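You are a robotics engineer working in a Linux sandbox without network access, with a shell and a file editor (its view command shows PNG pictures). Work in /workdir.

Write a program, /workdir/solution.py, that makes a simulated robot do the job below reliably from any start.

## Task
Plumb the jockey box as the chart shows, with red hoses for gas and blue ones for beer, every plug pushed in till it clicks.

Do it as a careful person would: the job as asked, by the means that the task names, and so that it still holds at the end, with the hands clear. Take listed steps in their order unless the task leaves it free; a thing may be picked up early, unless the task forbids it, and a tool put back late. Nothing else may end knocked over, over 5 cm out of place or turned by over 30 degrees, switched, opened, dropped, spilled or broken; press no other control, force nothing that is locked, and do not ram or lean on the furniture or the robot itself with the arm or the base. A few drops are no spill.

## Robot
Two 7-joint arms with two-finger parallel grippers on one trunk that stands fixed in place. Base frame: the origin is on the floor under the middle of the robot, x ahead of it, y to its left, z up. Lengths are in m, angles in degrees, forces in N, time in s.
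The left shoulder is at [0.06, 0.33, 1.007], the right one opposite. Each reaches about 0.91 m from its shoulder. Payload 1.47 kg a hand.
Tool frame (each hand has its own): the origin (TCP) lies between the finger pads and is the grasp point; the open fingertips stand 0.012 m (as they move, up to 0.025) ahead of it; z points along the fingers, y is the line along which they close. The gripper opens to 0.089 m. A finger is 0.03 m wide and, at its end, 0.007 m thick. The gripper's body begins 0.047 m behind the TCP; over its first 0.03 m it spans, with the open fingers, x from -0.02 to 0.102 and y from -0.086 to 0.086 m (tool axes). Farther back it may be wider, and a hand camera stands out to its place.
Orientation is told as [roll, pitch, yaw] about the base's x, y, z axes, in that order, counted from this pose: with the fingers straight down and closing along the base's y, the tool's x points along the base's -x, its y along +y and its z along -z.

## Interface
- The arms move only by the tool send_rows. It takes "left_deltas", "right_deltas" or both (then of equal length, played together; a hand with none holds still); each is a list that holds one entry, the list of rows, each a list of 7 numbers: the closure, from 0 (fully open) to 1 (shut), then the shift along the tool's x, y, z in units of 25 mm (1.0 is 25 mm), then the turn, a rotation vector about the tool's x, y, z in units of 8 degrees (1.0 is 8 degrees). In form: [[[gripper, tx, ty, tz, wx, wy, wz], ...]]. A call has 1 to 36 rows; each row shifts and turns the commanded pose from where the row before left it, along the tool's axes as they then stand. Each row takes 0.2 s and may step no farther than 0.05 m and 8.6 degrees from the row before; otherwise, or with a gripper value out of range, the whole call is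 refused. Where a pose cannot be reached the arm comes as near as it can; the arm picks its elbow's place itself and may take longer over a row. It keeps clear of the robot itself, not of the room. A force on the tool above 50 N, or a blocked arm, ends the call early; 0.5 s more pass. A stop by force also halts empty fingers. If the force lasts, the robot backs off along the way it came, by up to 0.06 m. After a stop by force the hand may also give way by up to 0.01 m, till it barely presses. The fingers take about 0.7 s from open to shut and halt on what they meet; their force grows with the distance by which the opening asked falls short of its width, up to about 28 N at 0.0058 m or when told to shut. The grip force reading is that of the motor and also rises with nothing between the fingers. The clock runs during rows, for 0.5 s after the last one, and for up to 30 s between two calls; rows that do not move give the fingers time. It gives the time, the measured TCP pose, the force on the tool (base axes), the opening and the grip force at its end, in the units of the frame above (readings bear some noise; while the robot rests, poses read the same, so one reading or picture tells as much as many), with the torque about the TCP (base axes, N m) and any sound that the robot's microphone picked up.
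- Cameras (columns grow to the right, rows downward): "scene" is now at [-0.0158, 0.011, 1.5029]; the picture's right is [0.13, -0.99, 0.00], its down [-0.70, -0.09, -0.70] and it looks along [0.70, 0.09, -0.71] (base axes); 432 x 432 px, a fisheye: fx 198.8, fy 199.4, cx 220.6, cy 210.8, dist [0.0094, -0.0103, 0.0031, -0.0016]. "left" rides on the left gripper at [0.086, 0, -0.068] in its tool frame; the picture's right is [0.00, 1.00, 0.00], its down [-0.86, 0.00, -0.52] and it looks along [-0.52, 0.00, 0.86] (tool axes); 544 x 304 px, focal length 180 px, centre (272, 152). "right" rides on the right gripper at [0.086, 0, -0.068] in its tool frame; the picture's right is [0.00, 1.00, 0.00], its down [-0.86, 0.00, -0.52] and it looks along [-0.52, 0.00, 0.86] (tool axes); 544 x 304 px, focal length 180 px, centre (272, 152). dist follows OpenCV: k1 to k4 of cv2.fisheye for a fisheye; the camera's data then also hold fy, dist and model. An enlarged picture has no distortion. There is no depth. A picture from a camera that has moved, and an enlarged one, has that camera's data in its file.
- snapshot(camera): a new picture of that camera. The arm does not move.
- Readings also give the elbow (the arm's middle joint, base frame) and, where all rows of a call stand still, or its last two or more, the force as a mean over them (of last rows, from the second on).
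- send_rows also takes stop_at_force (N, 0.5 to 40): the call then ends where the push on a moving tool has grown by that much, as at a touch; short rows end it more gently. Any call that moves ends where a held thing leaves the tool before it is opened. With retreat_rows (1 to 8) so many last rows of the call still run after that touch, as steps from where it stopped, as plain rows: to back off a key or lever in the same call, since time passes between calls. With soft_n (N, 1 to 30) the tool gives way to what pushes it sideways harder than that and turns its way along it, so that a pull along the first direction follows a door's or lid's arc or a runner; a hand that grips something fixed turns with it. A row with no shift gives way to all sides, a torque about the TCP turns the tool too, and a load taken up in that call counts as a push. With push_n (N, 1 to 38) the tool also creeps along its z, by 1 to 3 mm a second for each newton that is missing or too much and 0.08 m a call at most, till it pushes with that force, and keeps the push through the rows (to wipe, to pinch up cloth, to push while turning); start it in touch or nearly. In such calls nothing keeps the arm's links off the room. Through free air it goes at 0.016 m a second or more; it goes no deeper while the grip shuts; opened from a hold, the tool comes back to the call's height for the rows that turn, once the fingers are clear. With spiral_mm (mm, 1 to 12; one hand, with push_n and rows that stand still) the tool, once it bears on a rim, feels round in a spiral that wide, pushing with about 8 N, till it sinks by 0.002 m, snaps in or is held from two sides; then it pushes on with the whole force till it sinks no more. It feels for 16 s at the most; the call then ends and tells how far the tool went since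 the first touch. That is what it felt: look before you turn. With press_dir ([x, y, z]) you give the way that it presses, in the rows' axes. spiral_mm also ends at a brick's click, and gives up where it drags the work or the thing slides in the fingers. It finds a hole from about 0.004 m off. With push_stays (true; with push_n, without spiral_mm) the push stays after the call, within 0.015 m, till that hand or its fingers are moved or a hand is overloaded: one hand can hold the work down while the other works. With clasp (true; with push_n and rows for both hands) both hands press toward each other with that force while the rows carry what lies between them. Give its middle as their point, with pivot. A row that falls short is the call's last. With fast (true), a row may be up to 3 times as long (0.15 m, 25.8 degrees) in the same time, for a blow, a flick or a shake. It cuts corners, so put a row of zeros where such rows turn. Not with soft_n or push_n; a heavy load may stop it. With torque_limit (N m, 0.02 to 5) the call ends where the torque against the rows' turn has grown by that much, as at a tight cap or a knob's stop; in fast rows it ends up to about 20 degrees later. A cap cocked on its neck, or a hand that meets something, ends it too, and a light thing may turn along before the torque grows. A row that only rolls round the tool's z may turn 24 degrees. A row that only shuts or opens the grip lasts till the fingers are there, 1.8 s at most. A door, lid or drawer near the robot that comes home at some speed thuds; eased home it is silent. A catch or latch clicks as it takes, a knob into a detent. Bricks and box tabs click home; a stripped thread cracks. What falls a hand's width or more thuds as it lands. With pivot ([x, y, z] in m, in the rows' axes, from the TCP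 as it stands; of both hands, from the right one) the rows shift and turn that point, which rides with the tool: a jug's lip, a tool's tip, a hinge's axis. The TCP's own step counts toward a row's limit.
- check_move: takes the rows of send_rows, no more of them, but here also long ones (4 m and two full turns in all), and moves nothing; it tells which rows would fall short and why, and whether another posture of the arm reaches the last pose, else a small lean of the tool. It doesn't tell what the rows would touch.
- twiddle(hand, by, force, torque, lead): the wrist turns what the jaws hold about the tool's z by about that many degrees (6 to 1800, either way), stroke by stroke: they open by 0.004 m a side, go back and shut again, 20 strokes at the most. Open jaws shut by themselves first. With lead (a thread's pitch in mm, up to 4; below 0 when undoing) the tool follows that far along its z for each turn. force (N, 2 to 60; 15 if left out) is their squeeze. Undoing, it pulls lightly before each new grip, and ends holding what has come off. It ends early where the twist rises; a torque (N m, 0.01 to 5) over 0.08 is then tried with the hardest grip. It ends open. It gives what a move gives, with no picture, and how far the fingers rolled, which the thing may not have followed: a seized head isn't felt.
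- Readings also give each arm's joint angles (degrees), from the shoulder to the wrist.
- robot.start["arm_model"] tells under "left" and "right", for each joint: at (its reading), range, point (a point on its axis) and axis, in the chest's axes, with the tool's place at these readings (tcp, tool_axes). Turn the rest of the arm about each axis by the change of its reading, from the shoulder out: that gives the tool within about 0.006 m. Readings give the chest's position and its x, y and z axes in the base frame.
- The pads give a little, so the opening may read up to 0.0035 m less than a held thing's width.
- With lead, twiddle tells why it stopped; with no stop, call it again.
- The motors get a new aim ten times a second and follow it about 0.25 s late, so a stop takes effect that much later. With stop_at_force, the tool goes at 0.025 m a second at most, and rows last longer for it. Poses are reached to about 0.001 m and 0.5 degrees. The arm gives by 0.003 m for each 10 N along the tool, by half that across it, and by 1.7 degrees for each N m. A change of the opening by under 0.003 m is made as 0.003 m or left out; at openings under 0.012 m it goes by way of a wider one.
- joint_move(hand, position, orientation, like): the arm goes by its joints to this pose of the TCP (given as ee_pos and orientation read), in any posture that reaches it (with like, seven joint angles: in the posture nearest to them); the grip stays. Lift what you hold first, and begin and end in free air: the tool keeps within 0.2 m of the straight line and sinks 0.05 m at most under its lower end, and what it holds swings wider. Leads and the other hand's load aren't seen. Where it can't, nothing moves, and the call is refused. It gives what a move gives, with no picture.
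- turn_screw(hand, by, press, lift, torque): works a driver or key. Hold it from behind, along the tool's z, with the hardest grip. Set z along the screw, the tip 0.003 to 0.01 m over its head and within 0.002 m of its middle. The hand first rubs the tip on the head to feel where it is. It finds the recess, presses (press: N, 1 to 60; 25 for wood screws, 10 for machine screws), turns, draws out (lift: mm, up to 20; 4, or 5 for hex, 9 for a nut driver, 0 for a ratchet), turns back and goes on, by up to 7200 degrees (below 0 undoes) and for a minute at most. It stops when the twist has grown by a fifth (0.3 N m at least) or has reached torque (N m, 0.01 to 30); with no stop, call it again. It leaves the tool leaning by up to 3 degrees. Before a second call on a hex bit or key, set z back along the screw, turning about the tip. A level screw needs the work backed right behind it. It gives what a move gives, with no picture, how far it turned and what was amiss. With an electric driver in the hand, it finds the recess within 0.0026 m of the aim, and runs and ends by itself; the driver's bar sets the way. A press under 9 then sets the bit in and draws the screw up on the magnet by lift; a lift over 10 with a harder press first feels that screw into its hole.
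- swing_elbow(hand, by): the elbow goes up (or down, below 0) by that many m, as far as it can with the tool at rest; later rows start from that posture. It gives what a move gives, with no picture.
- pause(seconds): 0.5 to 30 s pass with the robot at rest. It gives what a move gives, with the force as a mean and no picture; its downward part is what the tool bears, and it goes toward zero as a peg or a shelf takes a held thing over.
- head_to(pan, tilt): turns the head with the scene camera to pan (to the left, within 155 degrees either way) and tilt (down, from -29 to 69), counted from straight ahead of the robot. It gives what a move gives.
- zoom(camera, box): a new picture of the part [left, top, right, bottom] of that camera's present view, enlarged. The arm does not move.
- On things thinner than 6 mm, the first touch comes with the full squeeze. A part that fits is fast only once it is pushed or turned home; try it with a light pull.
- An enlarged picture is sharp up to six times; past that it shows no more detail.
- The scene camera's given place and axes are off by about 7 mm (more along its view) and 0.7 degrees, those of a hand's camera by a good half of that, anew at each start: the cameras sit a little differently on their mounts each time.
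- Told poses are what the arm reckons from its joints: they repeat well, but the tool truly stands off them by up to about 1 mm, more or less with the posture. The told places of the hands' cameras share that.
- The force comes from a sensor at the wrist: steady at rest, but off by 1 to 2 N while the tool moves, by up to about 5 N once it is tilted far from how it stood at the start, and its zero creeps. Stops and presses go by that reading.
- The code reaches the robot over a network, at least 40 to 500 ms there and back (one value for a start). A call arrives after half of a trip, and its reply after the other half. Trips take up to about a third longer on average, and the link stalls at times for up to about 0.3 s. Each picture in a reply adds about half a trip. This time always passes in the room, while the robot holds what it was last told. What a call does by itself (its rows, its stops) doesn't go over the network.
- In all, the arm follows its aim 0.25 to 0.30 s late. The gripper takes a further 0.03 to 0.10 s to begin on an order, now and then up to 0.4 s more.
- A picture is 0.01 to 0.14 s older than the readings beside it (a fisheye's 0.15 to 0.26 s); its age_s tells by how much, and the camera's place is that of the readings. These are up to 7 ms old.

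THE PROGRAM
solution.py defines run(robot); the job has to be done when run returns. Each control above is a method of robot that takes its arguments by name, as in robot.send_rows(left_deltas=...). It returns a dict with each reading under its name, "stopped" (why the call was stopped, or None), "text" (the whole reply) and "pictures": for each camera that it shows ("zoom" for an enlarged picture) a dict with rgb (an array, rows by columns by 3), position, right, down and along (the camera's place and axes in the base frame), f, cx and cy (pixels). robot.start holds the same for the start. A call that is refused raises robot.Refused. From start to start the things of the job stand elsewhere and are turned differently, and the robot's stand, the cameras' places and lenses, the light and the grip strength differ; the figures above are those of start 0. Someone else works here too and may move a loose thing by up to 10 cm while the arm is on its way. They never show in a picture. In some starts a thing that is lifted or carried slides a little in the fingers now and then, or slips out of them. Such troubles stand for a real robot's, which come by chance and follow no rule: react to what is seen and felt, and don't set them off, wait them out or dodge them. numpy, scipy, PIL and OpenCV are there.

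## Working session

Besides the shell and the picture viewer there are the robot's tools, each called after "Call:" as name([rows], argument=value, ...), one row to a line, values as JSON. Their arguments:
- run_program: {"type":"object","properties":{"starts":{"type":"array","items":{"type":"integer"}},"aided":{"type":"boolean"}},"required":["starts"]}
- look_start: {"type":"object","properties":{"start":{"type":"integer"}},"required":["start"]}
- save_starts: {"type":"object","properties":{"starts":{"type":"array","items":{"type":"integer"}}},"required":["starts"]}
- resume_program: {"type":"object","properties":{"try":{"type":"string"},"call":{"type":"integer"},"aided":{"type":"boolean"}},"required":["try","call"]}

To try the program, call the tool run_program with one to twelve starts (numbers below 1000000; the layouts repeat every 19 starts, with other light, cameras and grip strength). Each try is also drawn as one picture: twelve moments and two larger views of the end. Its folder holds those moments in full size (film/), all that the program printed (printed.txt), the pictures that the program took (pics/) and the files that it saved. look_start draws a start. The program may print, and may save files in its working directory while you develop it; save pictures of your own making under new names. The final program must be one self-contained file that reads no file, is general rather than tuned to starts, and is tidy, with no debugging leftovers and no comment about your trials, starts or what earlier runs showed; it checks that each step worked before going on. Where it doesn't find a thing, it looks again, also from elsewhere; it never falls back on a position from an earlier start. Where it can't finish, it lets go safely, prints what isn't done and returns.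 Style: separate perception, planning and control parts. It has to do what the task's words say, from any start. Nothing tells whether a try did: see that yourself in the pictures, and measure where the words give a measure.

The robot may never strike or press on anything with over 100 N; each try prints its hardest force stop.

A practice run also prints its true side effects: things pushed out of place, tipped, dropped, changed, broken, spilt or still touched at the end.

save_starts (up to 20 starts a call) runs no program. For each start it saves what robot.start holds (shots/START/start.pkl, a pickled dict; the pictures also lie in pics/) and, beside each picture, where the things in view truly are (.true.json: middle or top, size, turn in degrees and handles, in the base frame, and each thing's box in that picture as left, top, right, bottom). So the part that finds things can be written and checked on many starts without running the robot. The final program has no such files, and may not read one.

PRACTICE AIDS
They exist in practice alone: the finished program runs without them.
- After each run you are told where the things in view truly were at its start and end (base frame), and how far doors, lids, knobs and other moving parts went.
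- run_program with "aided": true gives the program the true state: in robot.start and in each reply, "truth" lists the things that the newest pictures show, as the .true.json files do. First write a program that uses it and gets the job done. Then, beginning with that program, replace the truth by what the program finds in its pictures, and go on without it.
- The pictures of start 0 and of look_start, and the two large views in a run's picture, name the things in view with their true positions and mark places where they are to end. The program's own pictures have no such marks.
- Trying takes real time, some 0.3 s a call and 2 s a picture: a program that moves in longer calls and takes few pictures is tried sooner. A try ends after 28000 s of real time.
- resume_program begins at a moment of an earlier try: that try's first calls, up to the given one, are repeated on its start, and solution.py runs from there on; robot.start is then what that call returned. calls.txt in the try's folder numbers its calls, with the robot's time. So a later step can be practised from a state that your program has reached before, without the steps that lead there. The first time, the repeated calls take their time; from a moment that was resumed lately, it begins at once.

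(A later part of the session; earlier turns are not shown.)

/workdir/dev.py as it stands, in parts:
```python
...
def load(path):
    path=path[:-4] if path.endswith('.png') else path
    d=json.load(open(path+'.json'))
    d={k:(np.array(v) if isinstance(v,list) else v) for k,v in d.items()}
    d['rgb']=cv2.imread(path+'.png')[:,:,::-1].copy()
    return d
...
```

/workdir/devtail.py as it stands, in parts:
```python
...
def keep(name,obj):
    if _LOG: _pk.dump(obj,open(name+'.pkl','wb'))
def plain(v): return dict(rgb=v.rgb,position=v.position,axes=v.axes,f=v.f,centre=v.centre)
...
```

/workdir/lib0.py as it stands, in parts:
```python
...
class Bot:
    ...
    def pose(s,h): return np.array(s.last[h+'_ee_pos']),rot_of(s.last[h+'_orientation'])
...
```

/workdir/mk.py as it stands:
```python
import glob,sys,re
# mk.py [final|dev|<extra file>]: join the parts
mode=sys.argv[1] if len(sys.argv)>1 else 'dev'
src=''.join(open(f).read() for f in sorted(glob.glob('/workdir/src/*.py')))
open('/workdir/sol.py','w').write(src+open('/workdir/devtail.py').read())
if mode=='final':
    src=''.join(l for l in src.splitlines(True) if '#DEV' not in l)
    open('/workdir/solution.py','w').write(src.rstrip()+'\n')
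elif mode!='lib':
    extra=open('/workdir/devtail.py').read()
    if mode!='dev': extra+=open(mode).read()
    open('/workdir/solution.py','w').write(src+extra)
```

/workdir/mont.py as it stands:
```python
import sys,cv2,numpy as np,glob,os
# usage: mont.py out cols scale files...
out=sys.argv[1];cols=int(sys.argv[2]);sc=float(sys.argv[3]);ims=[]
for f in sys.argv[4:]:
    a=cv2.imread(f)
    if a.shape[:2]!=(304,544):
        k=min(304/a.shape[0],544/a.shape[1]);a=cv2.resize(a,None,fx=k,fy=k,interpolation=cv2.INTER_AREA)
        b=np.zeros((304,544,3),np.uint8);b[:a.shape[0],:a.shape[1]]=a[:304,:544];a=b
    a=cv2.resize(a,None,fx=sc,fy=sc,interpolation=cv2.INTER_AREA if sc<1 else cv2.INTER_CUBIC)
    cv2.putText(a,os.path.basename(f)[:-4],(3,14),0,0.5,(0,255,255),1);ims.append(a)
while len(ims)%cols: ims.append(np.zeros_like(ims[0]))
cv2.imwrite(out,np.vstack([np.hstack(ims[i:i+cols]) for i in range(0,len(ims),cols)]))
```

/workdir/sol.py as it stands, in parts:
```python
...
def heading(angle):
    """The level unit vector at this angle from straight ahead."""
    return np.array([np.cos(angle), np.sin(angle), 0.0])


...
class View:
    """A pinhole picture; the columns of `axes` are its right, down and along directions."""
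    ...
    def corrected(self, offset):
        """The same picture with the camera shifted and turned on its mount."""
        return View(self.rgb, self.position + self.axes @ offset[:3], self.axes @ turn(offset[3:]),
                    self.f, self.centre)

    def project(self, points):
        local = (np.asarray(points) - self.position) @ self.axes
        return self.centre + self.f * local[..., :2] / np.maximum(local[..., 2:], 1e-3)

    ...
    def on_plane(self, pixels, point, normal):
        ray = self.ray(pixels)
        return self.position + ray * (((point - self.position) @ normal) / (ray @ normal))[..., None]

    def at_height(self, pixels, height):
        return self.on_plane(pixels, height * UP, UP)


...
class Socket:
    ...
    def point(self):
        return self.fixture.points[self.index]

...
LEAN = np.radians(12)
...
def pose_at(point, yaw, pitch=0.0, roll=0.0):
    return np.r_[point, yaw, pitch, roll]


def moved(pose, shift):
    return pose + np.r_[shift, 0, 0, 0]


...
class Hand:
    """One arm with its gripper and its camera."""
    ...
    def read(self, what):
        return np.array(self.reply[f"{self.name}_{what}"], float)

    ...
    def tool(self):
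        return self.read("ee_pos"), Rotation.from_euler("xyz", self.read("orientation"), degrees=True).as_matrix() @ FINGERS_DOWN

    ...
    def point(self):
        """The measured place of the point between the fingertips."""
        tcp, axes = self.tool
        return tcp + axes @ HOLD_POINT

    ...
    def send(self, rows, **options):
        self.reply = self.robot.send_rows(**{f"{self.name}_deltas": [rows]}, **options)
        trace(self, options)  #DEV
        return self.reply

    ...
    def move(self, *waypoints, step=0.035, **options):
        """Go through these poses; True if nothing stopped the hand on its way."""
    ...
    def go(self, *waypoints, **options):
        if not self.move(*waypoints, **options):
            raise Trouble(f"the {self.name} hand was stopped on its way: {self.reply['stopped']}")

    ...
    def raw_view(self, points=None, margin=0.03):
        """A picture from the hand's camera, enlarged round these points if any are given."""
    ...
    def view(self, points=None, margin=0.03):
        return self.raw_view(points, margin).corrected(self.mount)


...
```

```bash
cd /workdir; grep -v "^   t[0-9]" runs/014_start46/log.txt | cut -c1-260
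```

```text
table 0.741 [('l', 'keg', True), ('l', 'keg', True), ('l', 'keg', False), ('l', 'keg', True), ('l', 'reg', True), ('l', 'reg', True), ('r', 'keg', True), ('r', 'keg', True), ('r', 'keg', False), ('r', 'keg', True), ('r', 'box', True), ('r', 'box', True)]
{'scene': [-0.2, 2.0, 3.0, 0.0, -0.2, 0.2], 'left': [7.3, 2.2, -2.3, -0.0, 0.2, -0.1], 'right': [-2.1, -0.1, 10.6, 0.1, 0.1, -0.3]}
   regulator ('stout', 'cider') [[471.5, 180.8, 792.6], [471.4, 116.8, 792.5]] 63.9
   box ('stout', 'cider') [[516.2, -46.9, 801.2], [514.4, -116.9, 801.3]] 70.0
   keg ('stout', 'stout') [[515.0, 363.1, 906.8], [530.7, 313.6, 906.8]] 52.0
   keg ('cider', 'cider') [[537.3, -292.6, 907.3], [534.2, -344.4, 907.4]] 51.8
SURVEY 1 call 67 {'red': 42.0, 'blue': 249.0} ['r P(0.39,0.34,92,0.99)-P(0.40,-0.37,-89,0.99) 0.649', 'r P(0.36,-0.21,-95,0.99)-P(0.36,0.49,80,0.99) 0.651', 'b P(0.37,0.27,92,0.99)-P(0.36,-0.44,-91,0.99) 0.648', 'b P(0.25,0.29,94,0.99)-P(0.29,-0.42,-86,0.98) 0
PLAN left red plug [0.353 0.467 0.75 ] 80 0.032 -> the red cider socket of the regulator [0.396 0.117 0.793] 0
   sight 0.98 [ 2.5 -1.4  0. ] -0.1 0.05
   touch 1.0 [-0.2 -0.3]
   ring 0.74 [-0.  -0.4 -0.2]
   depth 0.0
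SURVEY 2 call 100 {'red': 46.9, 'blue': 246.0} ['r S(reg,cider)-P(0.38,-0.24,-91,0.99) 0.657', 'r P(0.39,0.34,92,0.99)-P(0.40,-0.37,-89,0.99) 0.649', 'b P(0.37,0.27,92,0.99)-P(0.36,-0.44,-91,0.99) 0.650', 'b P(0.23,0.28,82,0.99)-P(0.29,-0.42,-86,0.98) 0.649']
PLAN right blue plug [ 0.359 -0.418  0.75 ] -91 0.032 -> the blue stout socket of the box [ 0.441 -0.045  0.801] -1
   sight 0.98 [1.3 1.5 0. ] -0.4 0.05
   touch 0.9 [ 0.4 -0.1]
   ring 0.84 [ 0.   0.7 -1.2]
   depth -13.5
TROUBLE no click at the blue stout socket of the box
SURVEY 3 call 133 {'red': 75.3, 'blue': 24.7} ['r S(reg,cider)-P(0.39,-0.25,-68,0.99) 0.656', 'r P(0.39,0.34,92,1.00)-P(0.40,-0.37,-91,0.99) 0.649', 'b P(0.51,-0.17,-91,1.00)-P(0.37,0.31,46,0.98) 0.646', 'b P(0.23,0.28,82,0.99)-P(0.29,-0.42,-86,0.98) 0.649']
PLAN left blue plug [0.354 0.295 0.75 ] 46 0.032 -> the blue cider socket of the box [ 0.439 -0.115  0.801] -1
   sight 0.98 [ 1.  -0.1  0. ] 0.1 0.03414062727510781
   touch 1.3 [-0.3  0.1]
   ring 0.66 [ 0.   0.4 -0.1]
   depth -3.5
TROUBLE no click at the blue cider socket of the box
SURVEY 4 call 166 {'red': 16.4, 'blue': 124.5} ['r S(reg,cider)-P(0.39,-0.25,-73,0.98) 0.586', 'r P(0.39,0.35,92,1.00)-P(0.40,-0.37,-90,0.99) 0.649', 'b P(0.23,0.28,82,0.99)-P(0.29,-0.42,-86,0.98) 0.649', 'b P(0.50,-0.19,-50,0.99)-none 0.617']
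PLAN right blue plug [ 0.287 -0.4    0.75 ] -86 0.032 -> the blue stout socket of the box [ 0.441 -0.045  0.801] -1
   sight 0.98 [1.2 1.5 0. ] -0.2 0.05
   touch 1.1 [0.4 0.4]
   ring 0.84 [-0.  -0.4 -0.8]
   depth -5.2
TROUBLE no click at the blue stout socket of the box
SURVEY 5 call 199 {'red': 33.3, 'blue': 13.1} ['r S(reg,cider)-P(0.40,-0.26,-36,1.00) 0.653', 'r P(0.39,0.35,92,1.00)-P(0.40,-0.37,-92,0.99) 0.649', 'b P(0.22,0.26,77,0.99)-none 0.664', 'b P(0.50,-0.18,-41,0.99)-none 0.661']
PLAN left blue plug [0.211 0.238 0.75 ] 77 0.032 -> the blue stout socket of the box [ 0.441 -0.045  0.801] -1
   sight 0.98 [2.1 0.2 0. ] 0.7 0.05
   touch 0.7 [0.2 0.2]
TROUBLE the left hand was stopped on its way: stopped in row 15 (left hand): the force on the tool changed by as much as was asked; the commanded pose now lies on the row's line, as far along as the tool got
SURVEY 6 call 226 {'red': 32.7, 'blue': 6.8} ['r S(reg,cider)-P(0.40,-0.26,-28,0.99) 0.653', 'r P(0.39,0.34,92,1.00)-P(0.40,-0.37,-92,0.99) 0.649', 'b P(0.50,-0.18,-39,0.99)-none 0.662', 'b P(0.46,-0.05,-23,0.82)-none 0.591']
PLAN right blue hose 0.04 [ 0.457 -0.139  0.745] -42 0.026 ->  [ 0.346 -0.105  0.762] -92
TROUBLE the right hand was stopped on its way: stopped in row 1 (right hand): the force on the tool changed by as much as was asked; the commanded pose now lies on the row's line, as far along as the tool got
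SURVEY 7 call 246 {'red': 32.9, 'blue': 13.4} ['r S(reg,cider)-P(0.40,-0.26,-28,0.99) 0.654', 'r P(0.39,0.35,92,0.99)-P(0.40,-0.37,-92,0.99) 0.649', 'b P(0.46,-0.05,-23,0.79)-none 0.664', 'b P(0.50,-0.18,-39,0.99)-none 0.662']
PLAN right blue hose 0.04 [ 0.457 -0.139  0.745] -41 0.026 ->  [ 0.346 -0.28   0.762] -91
TROUBLE the right hand was stopped on its way: stopped in row 1 (right hand): the force on the tool changed by as much as was asked; the commanded pose now lies on the row's line, as far along as the tool got
SURVEY 8 call 266 {'red': 33.0, 'blue': 13.0} ['r S(reg,cider)-P(0.40,-0.26,-28,0.99) 0.654', 'r P(0.39,0.35,92,1.00)-P(0.40,-0.37,-92,0.99) 0.648', 'b P(0.46,-0.05,-23,0.77)-none 0.662', 'b P(0.50,-0.18,-39,0.99)-none 0.664']
PLAN right blue hose 0.06 [ 0.446 -0.129  0.745] -40 0.026 ->  [ 0.345 -0.265  0.762] -90
TROUBLE the right hand was stopped on its way: stopped in row 1 (right hand): the force on the tool changed by as much as was asked; the commanded pose now lies on the row's line, as far along as the tool got
SURVEY 9 call 286 {'red': 33.2, 'blue': 7.9} ['r S(reg,cider)-P(0.40,-0.26,-28,0.99) 0.655', 'r P(0.39,0.35,92,1.00)-P(0.40,-0.37,-92,0.99) 0.648', 'b P(0.50,-0.18,-39,0.99)-none 0.663', 'b P(0.46,-0.05,-23,0.76)-none 0.576']
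PLAN right blue hose 0.06 [ 0.446 -0.13   0.745] -40 0.026 ->  [ 0.345 -0.265  0.762] -90
TROUBLE the right hand was stopped on its way: stopped in row 1 (right hand): the force on the tool changed by as much as was asked; the commanded pose now lies on the row's line, as far along as the tool got
SURVEY 10 call 306 {'red': 32.9, 'blue': 12.9} ['r S(reg,cider)-P(0.40,-0.26,-28,0.99) 0.654', 'r P(0.39,0.35,92,0.99)-P(0.40,-0.37,-92,0.99) 0.648', 'b P(0.46,-0.05,-23,0.80)-none 0.662', 'b P(0.50,-0.18,-39,0.99)-none 0.664']
PLAN left blue hose 0.09 [ 0.365 -0.01   0.745] -19 0.026 ->  [0.305 0.086 0.762] 81
   touch 1.5 [0.3 0.2]
SURVEY 11 call 333 {'red': 33.4, 'blue': 11.9} ['r S(reg,cider)-P(0.39,-0.26,-23,1.00) 0.654', 'r P(0.39,0.35,92,0.99)-P(0.40,-0.37,-92,0.99) 0.649', 'b P(0.34,0.15,30,0.99)-none 0.663', 'b P(0.50,-0.18,-37,0.99)-none 0.661']
PLAN right blue plug [0.327 0.14  0.75 ] 30 0.032 -> the blue cider socket of the box [ 0.439 -0.115  0.801] -1
   sight 0.99 [-0.7 -0.1  0. ] -0.5 0.03659023774379476
   touch 0.8 [-0.4  0.2]
TROUBLE the right hand was stopped on its way: stopped in row 11 (right hand): the force on the tool changed by as much as was asked; the commanded pose now lies on the row's line, as far along as the tool got
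SURVEY 12 call 360 {'red': 33.3, 'blue': 21.2} ['r S(reg,cider)-P(0.39,-0.26,-23,1.00) 0.653', 'r P(0.39,0.34,92,1.00)-P(0.40,-0.37,-92,0.99) 0.649', 'b P(0.50,-0.18,-37,0.99)-P(0.45,-0.13,-34,0.89) 0.665', 'b P(0.37,-0.07,145,0.78)-none 0.000']
PLAN left blue hose 0.20 [ 0.324 -0.094  0.745] 31 0.026 ->  [ 0.288 -0.017  0.762] 81
   touch 1.4 [-0.3 -0.5]
TROUBLE the left hand was stopped on its way: stopped in row 3 (left hand): the force on the tool changed by as much as was asked; the commanded pose now lies on the row's line, as far along as the tool got
SURVEY 13 call 386 {'red': 33.0, 'blue': inf} ['r S(reg,cider)-P(0.39,-0.26,-22,0.99) 0.654', 'r P(0.39,0.35,92,0.99)-P(0.40,-0.37,-91,0.99) 0.649', 'b P(0.50,-0.18,-37,0.99)-none 0.661']
PLAN right blue hose 0.15 [ 0.371 -0.078  0.745] -54 0.018 ->  [ 0.331 -0.155  0.762] -104
TROUBLE the right hand was stopped on its way: stopped in row 3 (right hand): the force on the tool changed by as much as was asked; the commanded pose now lies on the row's line, as far along as the tool got
SURVEY 14 call 407 {'red': 32.4, 'blue': 2.3} ['r S(reg,cider)-P(0.39,-0.26,-22,0.99) 0.653', 'r P(0.39,0.35,92,1.00)-P(0.40,-0.37,-91,0.99) 0.649', 'b P(0.41,-0.13,-47,0.94)-none 0.662', 'b P(0.50,-0.18,-36,0.98)-none 0.662']
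PLAN left blue hose 0.20 [0.25  0.013 0.745] -19 0.026 ->  [0.266 0.007 0.762] 81
   touch 1.2 [ 0. -0.]
SURVEY 15 call 434 {'red': 34.3, 'blue': 111.4} ['r S(reg,cider)-P(0.39,-0.26,-22,1.00) 0.654', 'r P(0.39,0.35,91,0.99)-P(0.40,-0.37,-91,0.99) 0.649', 'b P(0.26,0.11,39,0.99)-none 0.130', 'b P(0.50,-0.18,-27,0.99)-none 0.662']
```

```bash
cd /workdir; grep -A16 "^PLAN" runs/014_start46/log.txt | grep -v SURVEY | head -54 | sed 's/the force on the tool changed by as much.*/FORCE/' | cut -c1-420 | awk 'NR<=17 || /push_n|PLAN|ring|depth/'; grep push_n runs/014_start46/log.txt | tail -1 | cut -c1-600; ls runs/014_start46/pics | grep png | sed -n '35,100p' | tr '\n' ' '
```

```text
PLAN left red plug [0.353 0.467 0.75 ] 80 0.032 -> the red cider socket of the regulator [0.396 0.117 0.793] 0
   t66.9 l [0.2001, 0.5499, 1.13] [0.1, 0.0, 45.0] F[-0.2, 0.0, 0.2] w0.0316 q[28, -63, -33, 116, -34, 118, -142]  
   t68.7 l [0.353, 0.4671, 1.0617] [-0.1, -11.8, 79.6] F[-0.1, 0.1, 0.2] w0.0316 q[25, -42, -28, 130, -30, 88, -96]  
   t79.8 l [0.353, 0.4673, 0.7992] [0.0, -12.3, 79.6] F[0.3, -0.2, 0.2] w0.0316 q[25, -22, -49, 160, -48, 37, -84] {'stop_at_force': 8} 
   sight 0.98 [ 2.5 -1.4  0. ] -0.1 0.05
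   t81.7 l [0.355, 0.4651, 0.7678] [0.1, -11.9, 79.5] F[0.0, -0.2, 0.0] w0.0316 q[28, -12, -53, 161, -47, 27, -84] {'stop_at_force': 8} 
   t82.9 l [0.3561, 0.4652, 0.7538] [0.1, -11.9, 79.5] F[0.0, -0.2, 0.2] w0.0316 q[29, -7, -54, 161, -45, 22, -84] {'stop_at_force': 4} 
   t85.1 l [0.3551, 0.4651, 0.7469] [0.0, -11.8, 79.5] F[0.1, 0.0, 0.1] w0.0316 q[29, -4, -55, 162, -44, 19, -85] {'stop_at_force': 3} ["stopped in row 8 (left hand): FORCE
   touch 1.0 [-0.2 -0.3]
   t85.9 l [0.3553, 0.4655, 0.7484] [-0.2, -12.2, 79.6] F[0.4, -0.4, -0.1] w0.0316 q[28, -5, -54, 162, -46, 20, -83]  
   t87.1 l [0.3553, 0.4657, 0.7483] [-0.2, -12.2, 79.7] F[0.3, -0.2, 0.0] w0.0168 q[28, -5, -54, 162, -46, 20, -83]  
   t104.8 l [0.3972, 0.1168, 0.7929] [0.1, -11.9, 0.0] F[0.4, 0.0, 0.1] w0.0168 q[69, -3, -36, 152, -22, 22, -127] {'stop_at_force': 10} 
   ring 0.74 [-0.  -0.4 -0.2]
   t106.6 l [0.4243, 0.1165, 0.7925] [0.1, -11.9, 0.0] F[0.3, 0.1, -0.1] w0.0168 q[68, 2, -36, 148, -14, 21, -135] {'stop_at_force': 8} 
   t108.1 l [0.4336, 0.1168, 0.7922] [0.1, -12.4, -0.1] F[0.4, -0.2, 0.0] w0.0168 q[67, 3, -36, 147, -13, 21, -137] {'stop_at_force': 5} 
   t112.4 l [0.4524, 0.1173, 0.7921] [0.6, -7.4, -0.3] F[0.4, -1.1, -2.4] w0.0168 q[62, 8, -32, 139, 0, 28, -150] {'push_n': 35, 'spiral_mm': 6, 'press_dir': [-0.9766722757311587, -0.000301988935617536, 0.21473512658511693]} ['the left tool went since the first touch: [0.015, 0.0, 0.0002]', 'heard: snap', 'stopped in row 10 (left hand): it sank and bears again, or is held from two sides; the commanded pose is now the
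   depth 0.0
PLAN right blue plug [ 0.359 -0.418  0.75 ] -91 0.032 -> the blue stout socket of the box [ 0.441 -0.045  0.801] -1
   ring 0.84 [ 0.   0.7 -1.2]
   t186.9 r [0.4837, -0.0452, 0.801] [-2.3, -12.0, -0.8] F[-5.7, 3.8, -6.9] w0.0168 q[47, 15, -11, 127, -12, 30, -132] {'push_n': 35, 'spiral_mm': 6, 'press_dir': [-0.9766608488987458, 0.005587367032678919, 0.21471461880700374]} ['the right tool went since the first touch: [-0.0005, 0.0004, 0.0008]']
   depth -13.5
PLAN left blue plug [0.354 0.295 0.75 ] 46 0.032 -> the blue cider socket of the box [ 0.439 -0.115  0.801] -1
   ring 0.66 [ 0.   0.4 -0.1]
   t259.7 l [0.4919, -0.1165, 0.7993] [-1.7, -16.5, -0.5] F[-2.2, 1.7, 0.2] w0.0164 q[50, 31, -1, 104, -19, 34, -117] {'push_n': 35, 'spiral_mm': 6, 'press_dir': [-0.9766722009153553, 0.0007262220053937275, 0.21473445120000548]} ['the left tool went since the first touch: [0.007, -0.0007, -0.0015]', 'stops so far: 1, the hardest at 50 N', 'stopped in row 10 (left hand): the force on the tool passed its limit at 50 N 
   depth -3.5
   t325.4 r [0.4919, -0.0462, 0.7987] [1.0, -15.9, -1.5] F[0.4, 0.5, -1.2] w0.0164 q[46, 14, -11, 131, -16, 23, -129] {'push_n': 35, 'spiral_mm': 6, 'press_dir': [-0.9774044561485626, 0.0033624250630703827, 0.2113509478806302]} ['the right tool went since the first touch: [0.0057, -0.0004, -0.0015]', 'stops so far: 2, the hardest at 50 N', 'stopped in row 10 (right hand): the force on the tool passed its limit at 50 N (the readings are from after the stop); the commanded pose is now the measured one']
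075_zoom.png 082_zoom.png 089_zoom.png 092_zoom.png 095_zoom.png 098_zoom.png 105_zoom.png 106_zoom.png 107_zoom.png 108_zoom.png 109_zoom.png 110_zoom.png 111_zoom.png 112_zoom.png 113_zoom.png 114_zoom.png 120_zoom.png 127_zoom.png 130_zoom.png 133_zoom.png 136_zoom.png 143_zoom.png 144_zoom.png 145_zoom.png 146_zoom.png 147_zoom.png 148_zoom.png 149_zoom.png 150_zoom.png 151_zoom.png 152_zoom.png 158_zoom.png 164_zoom.png 167_zoom.png 170_zoom.png 173_zoom.png 179_zoom.png 180_zoom.png 181_zoom.png 182_zoom.png 183_zoom.png 184_zoom.png 185_zoom.png 186_zoom.png 187_zoom.png 188_zoom.png 194_zoom.png 201_zoom.png 204_zoom.png 207_zoom.png 209_zoom.png 216_zoom.png 217_zoom.png 218_zoom.png 219_zoom.png 220_zoom.png 221_zoom.png 222_zoom.png 223_zoom.png 224_zoom.png 225_zoom.png 231_zoom.png 237_zoom.png 245_zoom.png 246_zoom.png 247_zoom.png 
```

```bash
cd /workdir; python mont.py v/m0.png 4 0.7 runs/014_start46/pics/{089,092,095,098,127,130,133,136,164,167,170,173,201,204,207,209}_zoom.png
```

```text
(no output)
```

View /workdir/v/m0.png

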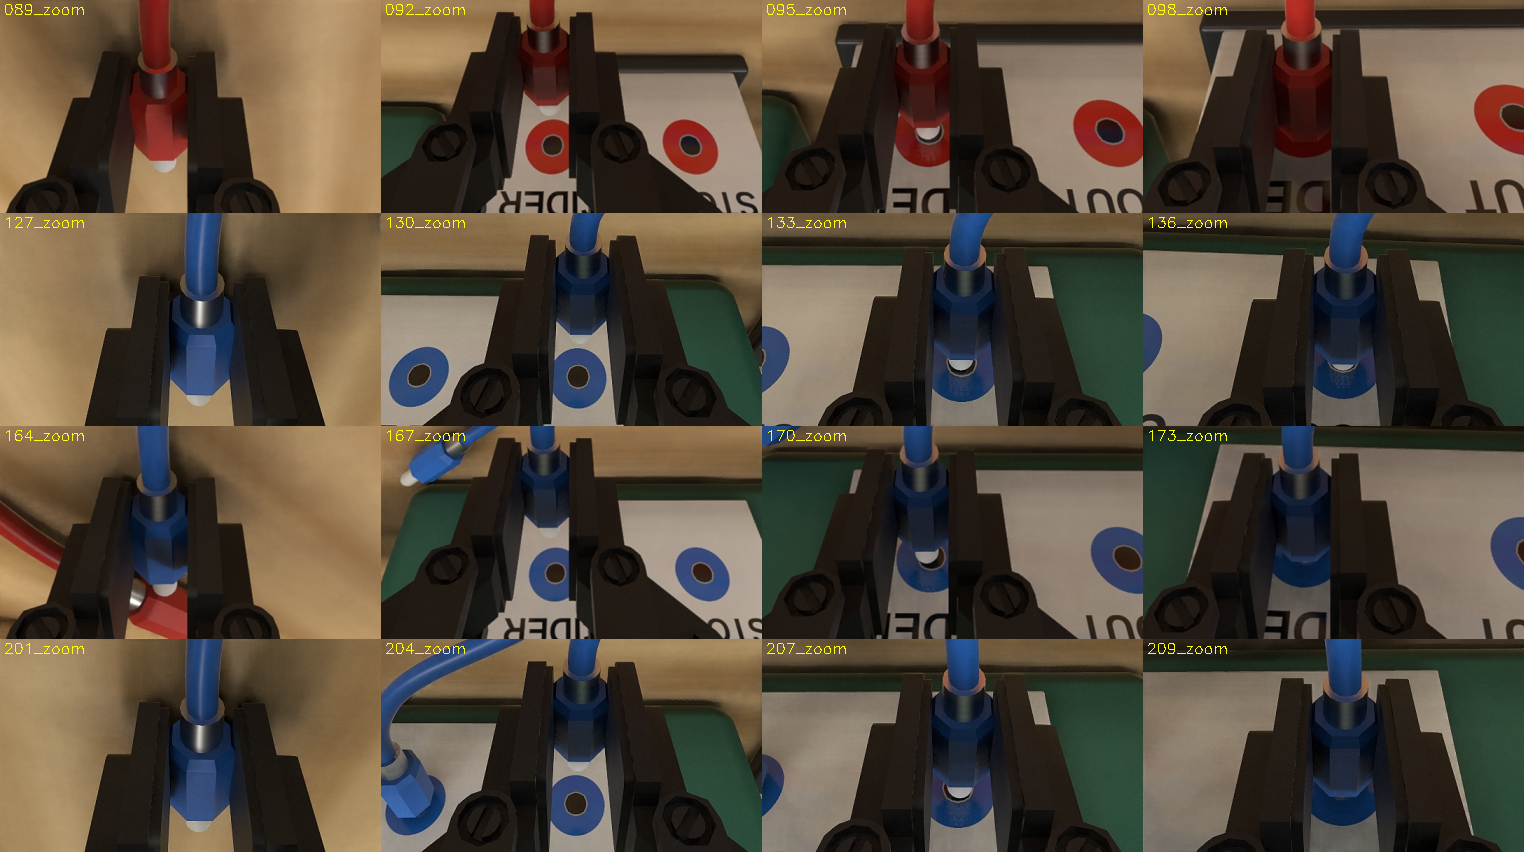

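```bash
cd /workdir; sed -n '128,138p' runs/014_start46/calls.txt; cut -c1-190 runs/006_start4/printed.txt | head -20; cat > e3.py <<'EOF'
def resume_hand(robot,name,yaw,pitch,closure=1.0):
    h=Hand(robot,name); h.closure=closure; h.pose=pose_at(h.point,np.radians(yaw),np.radians(pitch)); return h
def run(robot):
    import os; print(os.path.exists('/workdir/runs/014_start46/state02.pkl'),os.getcwd())
    h=resume_hand(robot,'right',-1.5,0)
    a=heading(np.radians(-1.5)); p0=h.point.copy(); ax=h.tool[1]
    for i in range(22):
        r=h.send([[1.0,*(a@ax*0.002/0.025).tolist(),0,0,0]])
        print(i,((h.point-p0)*1000).round(1),r['right_orientation'],r['right_ft_force'],r['right_torque'],'snap' in r['text'])
        if 'snap' in r['text'] or np.linalg.norm(r['right_ft_force'])>38: break
    h.view([h.point],0.03)
EOF
python mk.py e3.py
```

```text
128 199.1 s zoom
129 199.2 s zoom
130 199.3 s zoom
131 199.4 s zoom
132 199.5 s zoom
133 200.6 s check_move
134 201.4 s send_rows
135 204.6 s send_rows
136 216.4 s send_rows
137 216.5 s zoom
138 218.4 s send_rows
t40.2 (0.8s) left [0.4537 0.069  0.8133] [0.5, -11.5, 8.8] err [-2.1 -0.3  0.5] 0.2 F[-15.7, 2.4, 2.7] T[0.03, 0.3, 0.16] w0.0168 g28.0 q[27.4, 11.0, 7.9, 134.2, -21.0, 28.5, -118.2] []
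t41.6 (0.8s) left [0.4547 0.0688 0.8135] [0.6, -11.3, 8.7] err [-2.5 -0.7  0.7] 0.4 F[-20.0, 3.1, 4.3] T[0.06, 0.37, 0.22] w0.0168 g27.9 q[27.2, 11.2, 8.0, 133.8, -20.7, 28.8, -118.6] []
t43.0 (1.1s) left [0.4551 0.0689 0.8133] [0.4, -11.7, 8.7] err [-3.6 -0.8  0.5] 0.1 F[-28.1, 3.7, 9.0] T[0.09, 0.44, 0.28] w0.0168 g27.7 q[27.2, 11.2, 7.9, 134.1, -21.1, 28.2, -118.4] []
t44.4 (1.4s) left [0.4603 0.0698 0.8129] [0.5, -11.4, 8.8] err [ 0.1 -0.2  0.1] 0.3 F[-27.1, 3.0, 8.3] T[0.0, 0.51, 0.22] w0.0168 g28.2 q[26.8, 11.9, 7.9, 133.1, -20.7, 28.7, -119.1] ['heard
t45.8 (1.0s) left [0.4602 0.0698 0.8128] [0.6, -11.7, 8.6] err [-1.5 -0.4  0. ] 0.3 F[-29.5, 2.9, 9.0] T[0.01, 0.61, 0.3] w0.0168 g28.1 q[26.9, 11.8, 7.8, 133.2, -21.3, 28.6, -118.7] []
t47.3 (0.9s) left [0.4603 0.0698 0.8128] [0.5, -11.6, 8.7] err [-2.9 -0.6  0. ] 0.2 F[-36.4, 3.1, 11.9] T[0.07, 0.6, 0.28] w0.0168 g27.9 q[26.7, 11.9, 8.0, 133.1, -21.0, 28.6, -119.0] []
time_s: 47.3
left_ee_pos: [0.4603, 0.0698, 0.8128]
left_orientation: [0.5, -11.6, 8.7]
left_ft_force: [-36.4, 3.1, 11.9]
left_mean force: [-36.25, 3.1, 11.93]
left_torque: [0.07, 0.6, 0.28]
left_width: 0.0168
left_gripper_force: 27.9
left_joint angles: [26.7, 11.9, 8.0, 133.1, -21.0, 28.6, -119.0]
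left_elbow: [0.1559, 0.273, 1.2831]
right_ee_pos: [0.2488, -0.4501, 1.1004]
right_orientation: [0.0, -0.1, 0.1]
right_ft_force: [-0.3, -0.3, -0.1]
right_mean force: [-0.08, -0.09, -0.08]
```

Call:
resume_program(try="runs/014_start46", call=133)

```text
start 46: the program ran to its end; ended at 219 s after 23 calls; force stops 0; side effects: none; picture: runs/015_start46/film.png
truly, at the start (base frame, m): blue hose middle [0.269, -0.063, 0.744]; blue hose plug middle [0.249, 0.283, 0.748], turned -179.0 degrees; blue hose plug middle [0.287, -0.407, 0.748], turned 179.0 degrees; red hose middle [0.343, 0.139, 0.748]; red hose plug middle [0.355, 0.476, 0.748], turned 167.0 degrees; red hose plug middle [0.363, -0.201, 0.749], turned -92.0 degrees; blue hose middle [0.367, -0.083, 0.744]; blue hose plug middle [0.372, 0.261, 0.748], turned -178.0 degrees; blue hose plug middle [0.359, -0.426, 0.748], turned -159.0 degrees; red hose middle [0.395, -0.01, 0.744]; red hose plug middle [0.39, 0.335, 0.748], turned 178.0 degrees; red hose plug middle [0.399, -0.356, 0.748], turned 179.0 degrees; twin gas regulator middle [0.551, 0.149, 0.873], turned -90.0 degrees; small stout keg middle [0.521, 0.338, 0.823], turned -72.0 degrees
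truly, at the end (base frame, m): blue hose middle [0.258, -0.066, 0.744]; blue hose plug middle [0.234, 0.275, 0.748], turned 29.0 degrees; blue hose plug middle [0.287, -0.407, 0.748], turned 65.0 degrees; red hose middle [0.308, 0.039, 0.754]; red hose plug middle [0.46, 0.117, 0.792], turned 12.0 degrees; red hose plug middle [0.391, -0.234, 0.748], turned -169.0 degrees; blue hose middle [0.36, 0.075, 0.746]; blue hose plug middle [0.36, 0.302, 0.748], turned 132.0 degrees; blue hose plug middle [0.509, -0.157, 0.748], turned -2.0 degrees; red hose middle [0.396, -0.01, 0.744]; red hose plug middle [0.391, 0.335, 0.748], turned 112.0 degrees; red hose plug middle [0.399, -0.356, 0.748], turned 150.0 degrees
True /workdir/runs/015_start46
0 [2.4 0.  0.2] [-0.1, 0.2, -44.9] [-0.2, 0.6, 0.1] [-0.09, -0.04, -0.01] False
1 [ 4.4 -0.2  0.1] [-0.1, 0.2, -45.0] [-0.2, 0.7, -0.2] [-0.1, -0.03, -0.01] False
2 [ 6.5 -0.2  0. ] [-0.1, 0.2, -45.0] [-0.2, 0.6, -0.2] [-0.09, -0.02, 0.0] False
3 [ 9.1 -0.1  0.1] [-0.1, 0.2, -45.0] [-0.3, 0.5, -0.5] [-0.08, -0.04, 0.0] False
4 [11.1 -0.1  0.1] [-0.1, 0.2, -44.9] [-0.5, 0.5, -0.2] [-0.09, -0.07, -0.01] False
5 [13.  -0.3  0. ] [-0.1, 0.2, -44.9] [-0.4, 0.9, -0.2] [-0.13, -0.05, 0.0] False
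6 [15.  -0.2 -0.1] [-0.1, 0.2, -44.9] [-0.4, 0.7, -0.3] [-0.12, -0.06, 0.0] False
7 [17.3 -1.2  0.2] [-0.1, 0.3, -44.9] [-0.3, 0.5, -0.3] [-0.09, -0.05, -0.01] False
8 [19.2 -1.2  0.1] [-0.1, 0.3, -44.9] [-0.3, 0.7, -0.1] [-0.12, -0.05, 0.0] False
9 [21.3 -1.5  0. ] [-0.1, 0.3, -44.9] [-0.3, 0.6, -0.3] [-0.1, -0.04, 0.0] False
10 [23.8 -1.   0.3] [-0.1, 0.3, -44.9] [-0.5, 0.6, -0.2] [-0.1, -0.06, 0.0] False
11 [25.7 -1.4  0.4] [-0.1, 0.2, -44.9] [-0.3, 0.5, -0.2] [-0.08, -0.04, 0.0] False
12 [27.5 -1.2  0.3] [-0.1, 0.2, -44.9] [-0.5, 0.4, -0.6] [-0.05, -0.08, -0.01] False
13 [29.4 -1.2  0.4] [-0.1, 0.2, -44.9] [-0.4, 0.5, -0.2] [-0.08, -0.06, -0.01] False
14 [31.6 -1.3  0.4] [-0.1, 0.2, -44.9] [-0.3, 0.5, -0.2] [-0.08, -0.05, 0.0] False
15 [33.8 -1.4  0.4] [-0.1, 0.2, -44.9] [-0.5, 0.6, -0.2] [-0.1, -0.07, -0.01] False
16 [36.  -1.4  0.4] [-0.1, 0.3, -44.9] [-0.4, 0.7, 0.1] [-0.1, -0.05, 0.0] False
17 [37.2 -1.3  0.4] [-0.1, 0.2, -44.9] [-0.3, 0.6, -0.4] [-0.1, -0.05, -0.01] False
18 [39.3 -1.4  0.5] [-0.1, 0.3, -44.9] [-0.4, 0.7, -0.3] [-0.1, -0.07, 0.0] False
19 [41.6 -1.5  0.6] [-0.1, 0.3, -44.9] [-0.1, 0.8, -0.3] [-0.11, -0.01, 0.0] False
20 [43.8 -1.6  0.4] [-0.1, 0.2, -45.0] [-0.3, 0.5, -0.4] [-0.07, -0.04, 0.0] False
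21 [45.9 -1.4  0.5] [-0.1, 0.2, -45.0] [-0.4, 0.6, -0.2] [-0.1, -0.06, 0.0] False
```

```bash
cd /workdir; sed -n '111,119p' runs/014_start46/calls.txt; cat > e3.py <<'EOF'
def resume_hand(robot,name,yaw,pitch,closure=1.0):
    h=Hand(robot,name); h.closure=closure; h.pose=pose_at(h.point,np.radians(yaw),np.radians(pitch)); return h
def run(robot):
    h=resume_hand(robot,'right',-1.5,0)
    a=heading(np.radians(-1.5)); p0=h.point.copy(); ax=h.tool[1]; f0=h.read('ft_force')
    for i in range(16):
        f=h.read('ft_force')-f0; side=f-a*(a@f)
        d=a*0.003+side*0.00015
        r=h.send([[1.0,*(d@ax/0.025).tolist(),0,0,0]])
        print(i,((h.point-p0)*1000).round(1),r['right_orientation'],r['right_ft_force'],r['right_torque'],'snap' in r['text'])
        if 'snap' in r['text'] or np.linalg.norm(r['right_ft_force'])>38: break
    h.view([h.point],0.03)
EOF
python mk.py e3.py
```

```text
111 166.2 s send_rows
112 166.3 s zoom
113 168.1 s send_rows
114 169.5 s send_rows
115 169.5 s zoom
116 186.9 s send_rows
117 187.0 s zoom
118 188.4 s send_rows
119 192.6 s send_rows
```

Call:
resume_program(try="runs/014_start46", call=115)

```text
start 46: the program ran to its end; ended at 178 s after 11 calls; force stops 0; side effects: jockey cooler is still touched; jockey blue hose b is still touched; picture: runs/016_start46/film.png
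truly, at the start (base frame, m): blue hose middle [0.269, -0.063, 0.744]; blue hose plug middle [0.249, 0.283, 0.748], turned -179.0 degrees; blue hose plug middle [0.287, -0.407, 0.748], turned 179.0 degrees; red hose middle [0.343, 0.139, 0.748]; red hose plug middle [0.355, 0.476, 0.748], turned 167.0 degrees; red hose plug middle [0.363, -0.201, 0.749], turned -92.0 degrees; blue hose middle [0.367, -0.083, 0.744]; blue hose plug middle [0.372, 0.261, 0.748], turned -178.0 degrees; blue hose plug middle [0.359, -0.426, 0.748], turned -159.0 degrees; red hose middle [0.395, -0.01, 0.744]; red hose plug middle [0.39, 0.335, 0.748], turned 178.0 degrees; red hose plug middle [0.399, -0.356, 0.748], turned 179.0 degrees; twin gas regulator middle [0.551, 0.149, 0.873], turned -90.0 degrees; small stout keg middle [0.521, 0.338, 0.823], turned -72.0 degrees
truly, at the end (base frame, m): blue hose middle [0.258, -0.066, 0.744]; blue hose plug middle [0.234, 0.275, 0.748], turned 13.0 degrees; blue hose plug middle [0.287, -0.407, 0.748], turned 114.0 degrees; red hose middle [0.309, 0.039, 0.754]; red hose plug middle [0.46, 0.117, 0.792], turned 12.0 degrees; red hose plug middle [0.391, -0.234, 0.748], turned -161.0 degrees; blue hose middle [0.336, 0.096, 0.762]; blue hose plug middle [0.365, 0.297, 0.748], turned 136.0 degrees; blue hose plug middle [0.499, -0.045, 0.799], turned -177.0 degrees; red hose middle [0.396, -0.01, 0.744]; red hose plug middle [0.391, 0.335, 0.748], turned 148.0 degrees; red hose plug middle [0.399, -0.356, 0.748], turned 150.0 degrees; jockey box middle [0.687, -0.085, 0.874], turned -91.0 degrees; twin gas regulator middle [0.551, 0.149, 0.873], turned -90.0 degrees; small cider keg middle [0.535, -0.317, 0.823], turned -93.0 degrees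; small stout keg middle [0.521, 0.338, 0.823], turned -72.0 degrees
0 [ 3.3 -0.3 -0.4] [-0.2, -12.3, -1.7] [-0.6, 0.9, -0.2] [-0.14, -0.13, -0.05] False
1 [ 5.5 -0.1 -0.4] [-0.2, -12.2, -1.5] [-2.1, 2.2, 0.0] [-0.11, -0.01, 0.02] False
2 [ 6.6 -0.3 -0.1] [-0.2, -12.3, -1.5] [-6.1, 0.7, 1.1] [-0.18, -0.16, -0.02] False
3 [ 7.5 -0.2 -0.5] [-0.1, -12.7, -1.5] [-11.4, -1.4, 3.1] [-0.22, -0.48, -0.05] False
4 [ 8.5 -0.4 -0.9] [-0.2, -13.3, -1.3] [-14.1, -0.2, 0.9] [-0.13, -0.92, -0.07] False
5 [10.  -0.2 -1.3] [-0.2, -14.0, -1.3] [-19.3, -1.4, 1.3] [0.05, -1.5, -0.15] False
6 [11.4 -0.3 -1.6] [-0.2, -14.6, -1.3] [-24.3, -2.9, 1.8] [0.18, -2.13, -0.17] False
7 [11.9 -0.3 -1.7] [-0.1, -14.9, -1.3] [-30.5, -3.6, 1.2] [0.42, -3.28, -0.3] False
8 [11.9 -0.3 -1.7] [-0.2, -14.9, -1.3] [-33.8, -2.6, 3.7] [-0.04, -2.35, -0.34] False
9 [11.9 -0.4 -1.7] [-0.2, -14.9, -1.2] [-38.9, -2.2, 3.4] [0.02, -2.5, -0.41] False
```

```bash
cd /workdir; cat >> devtail.py <<'EOF'
def resume_hand(robot,name,yaw,pitch,closure=1.0):
    h=Hand(robot,name); h.closure=closure; h.pose=pose_at(h.point,np.radians(yaw),np.radians(pitch)); return h
EOF
cat > e3.py <<'EOF'
def run(robot):
    h=resume_hand(robot,'right',-1.5,0)
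    L=Hand(robot,'left'); R=np.radians
    L.go(pose_at([0.35,0.3,1.08],R(90),LEAN),pose_at([0.47,0.17,1.06],R(90),R(80)))
    v=L.raw_view(); keep('side',(plain(v),h.tool))
    v=L.raw_view([[0.5,-0.05,0.8],[0.5,-0.05,1.1]],0.02); keep('side2',(plain(v),h.tool))
EOF
python mk.py e3.py
```

```text
(no output)
```

Call:
resume_program(try="runs/014_start46", call=115)

```text
start 46: the program ran to its end; ended at 174 s after 3 calls; force stops 0; side effects: jockey blue hose b is still touched; picture: runs/017_start46/film.png
truly, at the start (base frame, m): blue hose middle [0.269, -0.063, 0.744]; blue hose plug middle [0.249, 0.283, 0.748], turned -179.0 degrees; blue hose plug middle [0.287, -0.407, 0.748], turned 179.0 degrees; red hose middle [0.343, 0.139, 0.748]; red hose plug middle [0.355, 0.476, 0.748], turned 167.0 degrees; red hose plug middle [0.363, -0.201, 0.749], turned -92.0 degrees; blue hose middle [0.367, -0.083, 0.744]; blue hose plug middle [0.372, 0.261, 0.748], turned -178.0 degrees; blue hose plug middle [0.359, -0.426, 0.748], turned -159.0 degrees; red hose middle [0.395, -0.01, 0.744]; red hose plug middle [0.39, 0.335, 0.748], turned 178.0 degrees; red hose plug middle [0.399, -0.356, 0.748], turned 179.0 degrees; twin gas regulator middle [0.551, 0.149, 0.873], turned -90.0 degrees; small stout keg middle [0.521, 0.338, 0.823], turned -72.0 degrees
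truly, at the end (base frame, m): blue hose middle [0.258, -0.066, 0.744]; blue hose plug middle [0.234, 0.275, 0.748], turned 13.0 degrees; red hose middle [0.309, 0.039, 0.754]; red hose plug middle [0.46, 0.117, 0.792], turned 12.0 degrees; blue hose middle [0.333, 0.096, 0.764]; blue hose plug middle [0.487, -0.045, 0.8], turned -137.0 degrees; red hose middle [0.396, -0.01, 0.744]; red hose plug middle [0.399, -0.356, 0.748], turned 150.0 degrees; jockey box middle [0.687, -0.085, 0.874], turned -91.0 degrees; twin gas regulator middle [0.551, 0.149, 0.873], turned -90.0 degrees; small cider keg middle [0.535, -0.317, 0.823], turned -93.0 degrees; small stout keg middle [0.521, 0.338, 0.823], turned -72.0 degrees; plumbing chart middle [0.787, 0.346, 0.943], turned -72.0 degrees
```

```bash
cd /workdir; python - <<'EOF'
from sol import *; import pickle
t,(tcp,ax)=pickle.load(open('runs/017_start46/side.pkl','rb'))
v=View(**t).corrected(np.r_[7.3e-3,2.2e-3,-2.3e-3,0,0.0035,0])
k=2.6
a=cv2.resize(v.rgb[:,:,::-1],None,fx=k,fy=k,interpolation=cv2.INTER_CUBIC)
for x in np.arange(-.06,.061,.02):
    for z in np.arange(-.32,.03,.02):
        u=(v.project(tcp+ax@[x,0,z])+.5)*k; cv2.circle(a,tuple(u.astype(int)),2,(0,255,0) if abs(x)>1e-6 and abs(z)>1e-6 else (0,0,255),-1)
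for dx in (0,-0.02):
  for z in np.arange(0.74,1.03,0.01):
    u=(v.project([0.519+dx,0.045,z])+.5)*k; cv2.circle(a,tuple(u.astype(int)),2,(255,0,255),-1)
cv2.imwrite('v/a.png',a[::-1,::-1])
EOF
```

```text
(no output)
```

View /workdir/v/a.png

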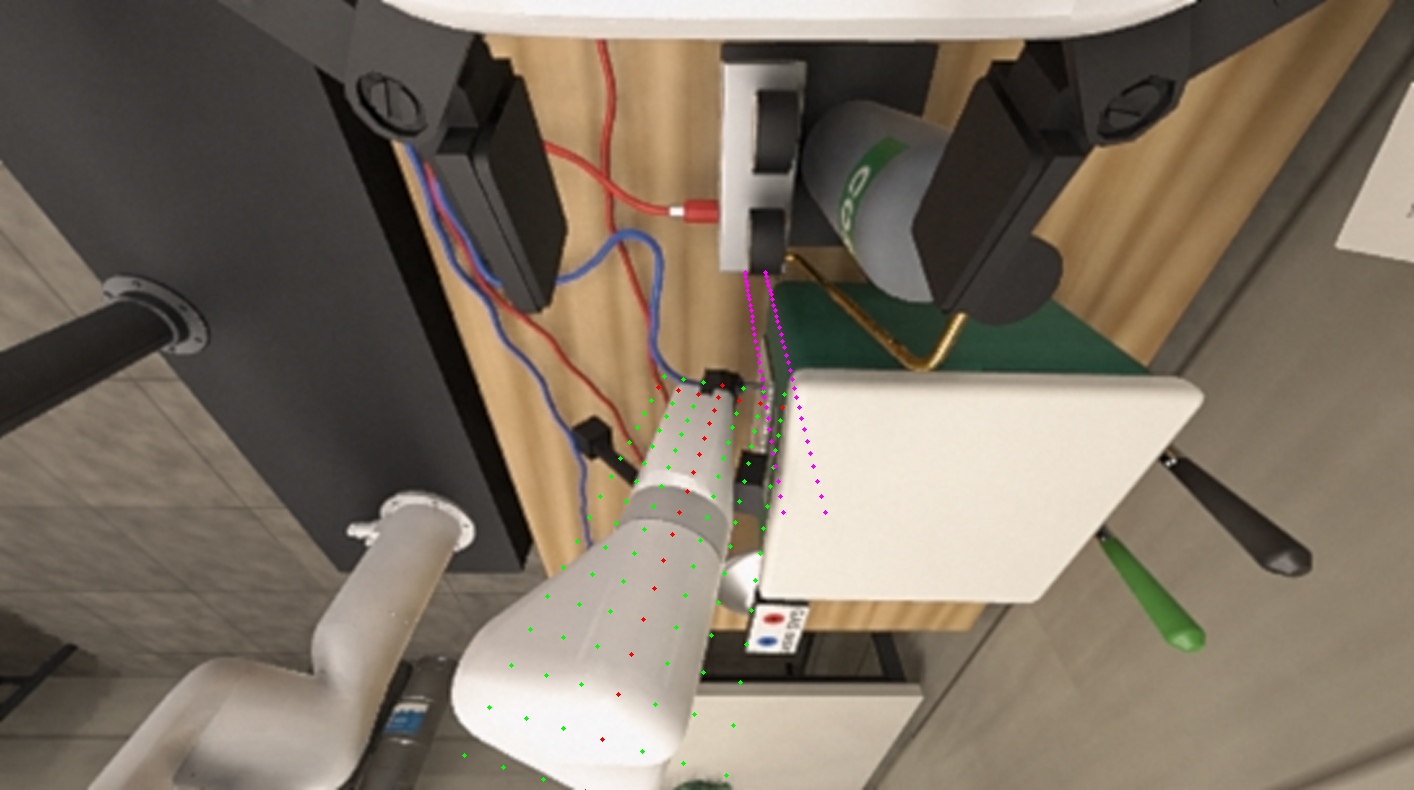

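```bash
cd /workdir; python - <<'EOF'
from sol import *; import pickle
t,(tcp,ax)=pickle.load(open('runs/017_start46/side.pkl','rb'))
v=View(**t).corrected(np.r_[7.3e-3,2.2e-3,-2.3e-3,0,0.0035,0])
H,W=v.rgb.shape[:2]; k=2.6
for name,px in dict(black_low=(766,453),black_hi=(764,484),grey_hi=(760,514),body=(733,480),lid_near=(792,380),lid_far=(762,598)).items():
    u=np.array([W*k-px[0],H*k-px[1]])/k-.5
    for y in (0,0.015):
        p=v.on_plane(u,tcp+ax@[0,y,0],ax[:,1]); print(name,y,((p-tcp)@ax).round(3),p.round(3))
    if 'lid' in name: print([v.at_height(u,z).round(3) for z in (0.93,0.95,0.97)])
EOF
```

```text
black_low 0 [-0.052  0.    -0.064] [ 0.51  -0.046  0.895]
black_low 0.015 [-0.053  0.015 -0.08 ] [ 0.508 -0.031  0.911]
black_hi 0 [-0.055 -0.    -0.099] [ 0.505 -0.045  0.929]
black_hi 0.015 [-0.055  0.015 -0.113] [ 0.503 -0.03   0.943]
grey_hi 0 [-0.055  0.    -0.128] [ 0.5   -0.045  0.958]
grey_hi 0.015 [-0.056  0.015 -0.14 ] [ 0.498 -0.03   0.97 ]
body 0 [-0.031 -0.    -0.1  ] [ 0.482 -0.045  0.926]
body 0.015 [-0.033  0.015 -0.114] [ 0.481 -0.03   0.94 ]
lid_near 0 [-0.065 -0.     0.047] [ 0.547 -0.047  0.789]
lid_near 0.015 [-0.065  0.015  0.025] [ 0.542 -0.032  0.811]
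[array([0.516, 0.052, 0.93 ]), array([0.512, 0.066, 0.95 ]), array([0.508, 0.08 , 0.97 ])]
lid_far 0 [-0.065 -0.    -0.191] [ 0.495 -0.045  1.022]
lid_far 0.015 [-0.065  0.015 -0.2  ] [ 0.494 -0.03   1.03 ]
[array([ 0.514, -0.206,  0.93 ]), array([ 0.51 , -0.171,  0.95 ]), array([ 0.506, -0.136,  0.97 ])]
```

```bash
cd /workdir; grep -n "108.1 s" -A2 runs/014_start46/calls.txt; cat > e3.py <<'EOF'
def run(robot):
    h=resume_hand(robot,'left',0,0); p0=h.pose.copy(); a=heading(0)
    for off in ([0,0,.0015],[0,0,.0025],[0,0,.0035],[0,0,-.0015],[0,0,-.0025],[0,0,-.0035],[0,.002,0],[0,-.002,0],[0,.003,0]):
        h.go(moved(p0,off)); h.go(moved(p0,off))
        h.move(moved(p0,np.array(off)+0.014*a),step=0.0015,stop_at_force=10)
        print(off,((h.point-p0[:3])*1000).round(1),h.read('ft_force'))
        h.move(moved(h.pose*[0,0,0,1,1,1]+np.r_[h.point,0,0,0],-0.008*a)); h.go(moved(p0,-0.002*a))
    h.go(p0); h.go(p0); ax=h.tool[1]; f0=h.read('ft_force')
    for i in range(18):
        f=h.read('ft_force')-f0; side=f-a*(a@f)
        r=h.send([[1.0,*((a*0.002+side*0.00015)@ax/0.025).tolist(),0,0,0]])
        print(i,((h.point-p0[:3])*1000).round(1),r['left_orientation'][1],r['left_ft_force'],r['left_torque'][1],'snap' in r['text'])
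        if 'snap' in r['text'] or np.linalg.norm(r['left_ft_force'])>38: break
EOF
python mk.py e3.py
```

```text
81:81 108.1 s send_rows
82:82 108.1 s zoom
83-83 112.4 s send_rows
84-84 112.5 s zoom
```

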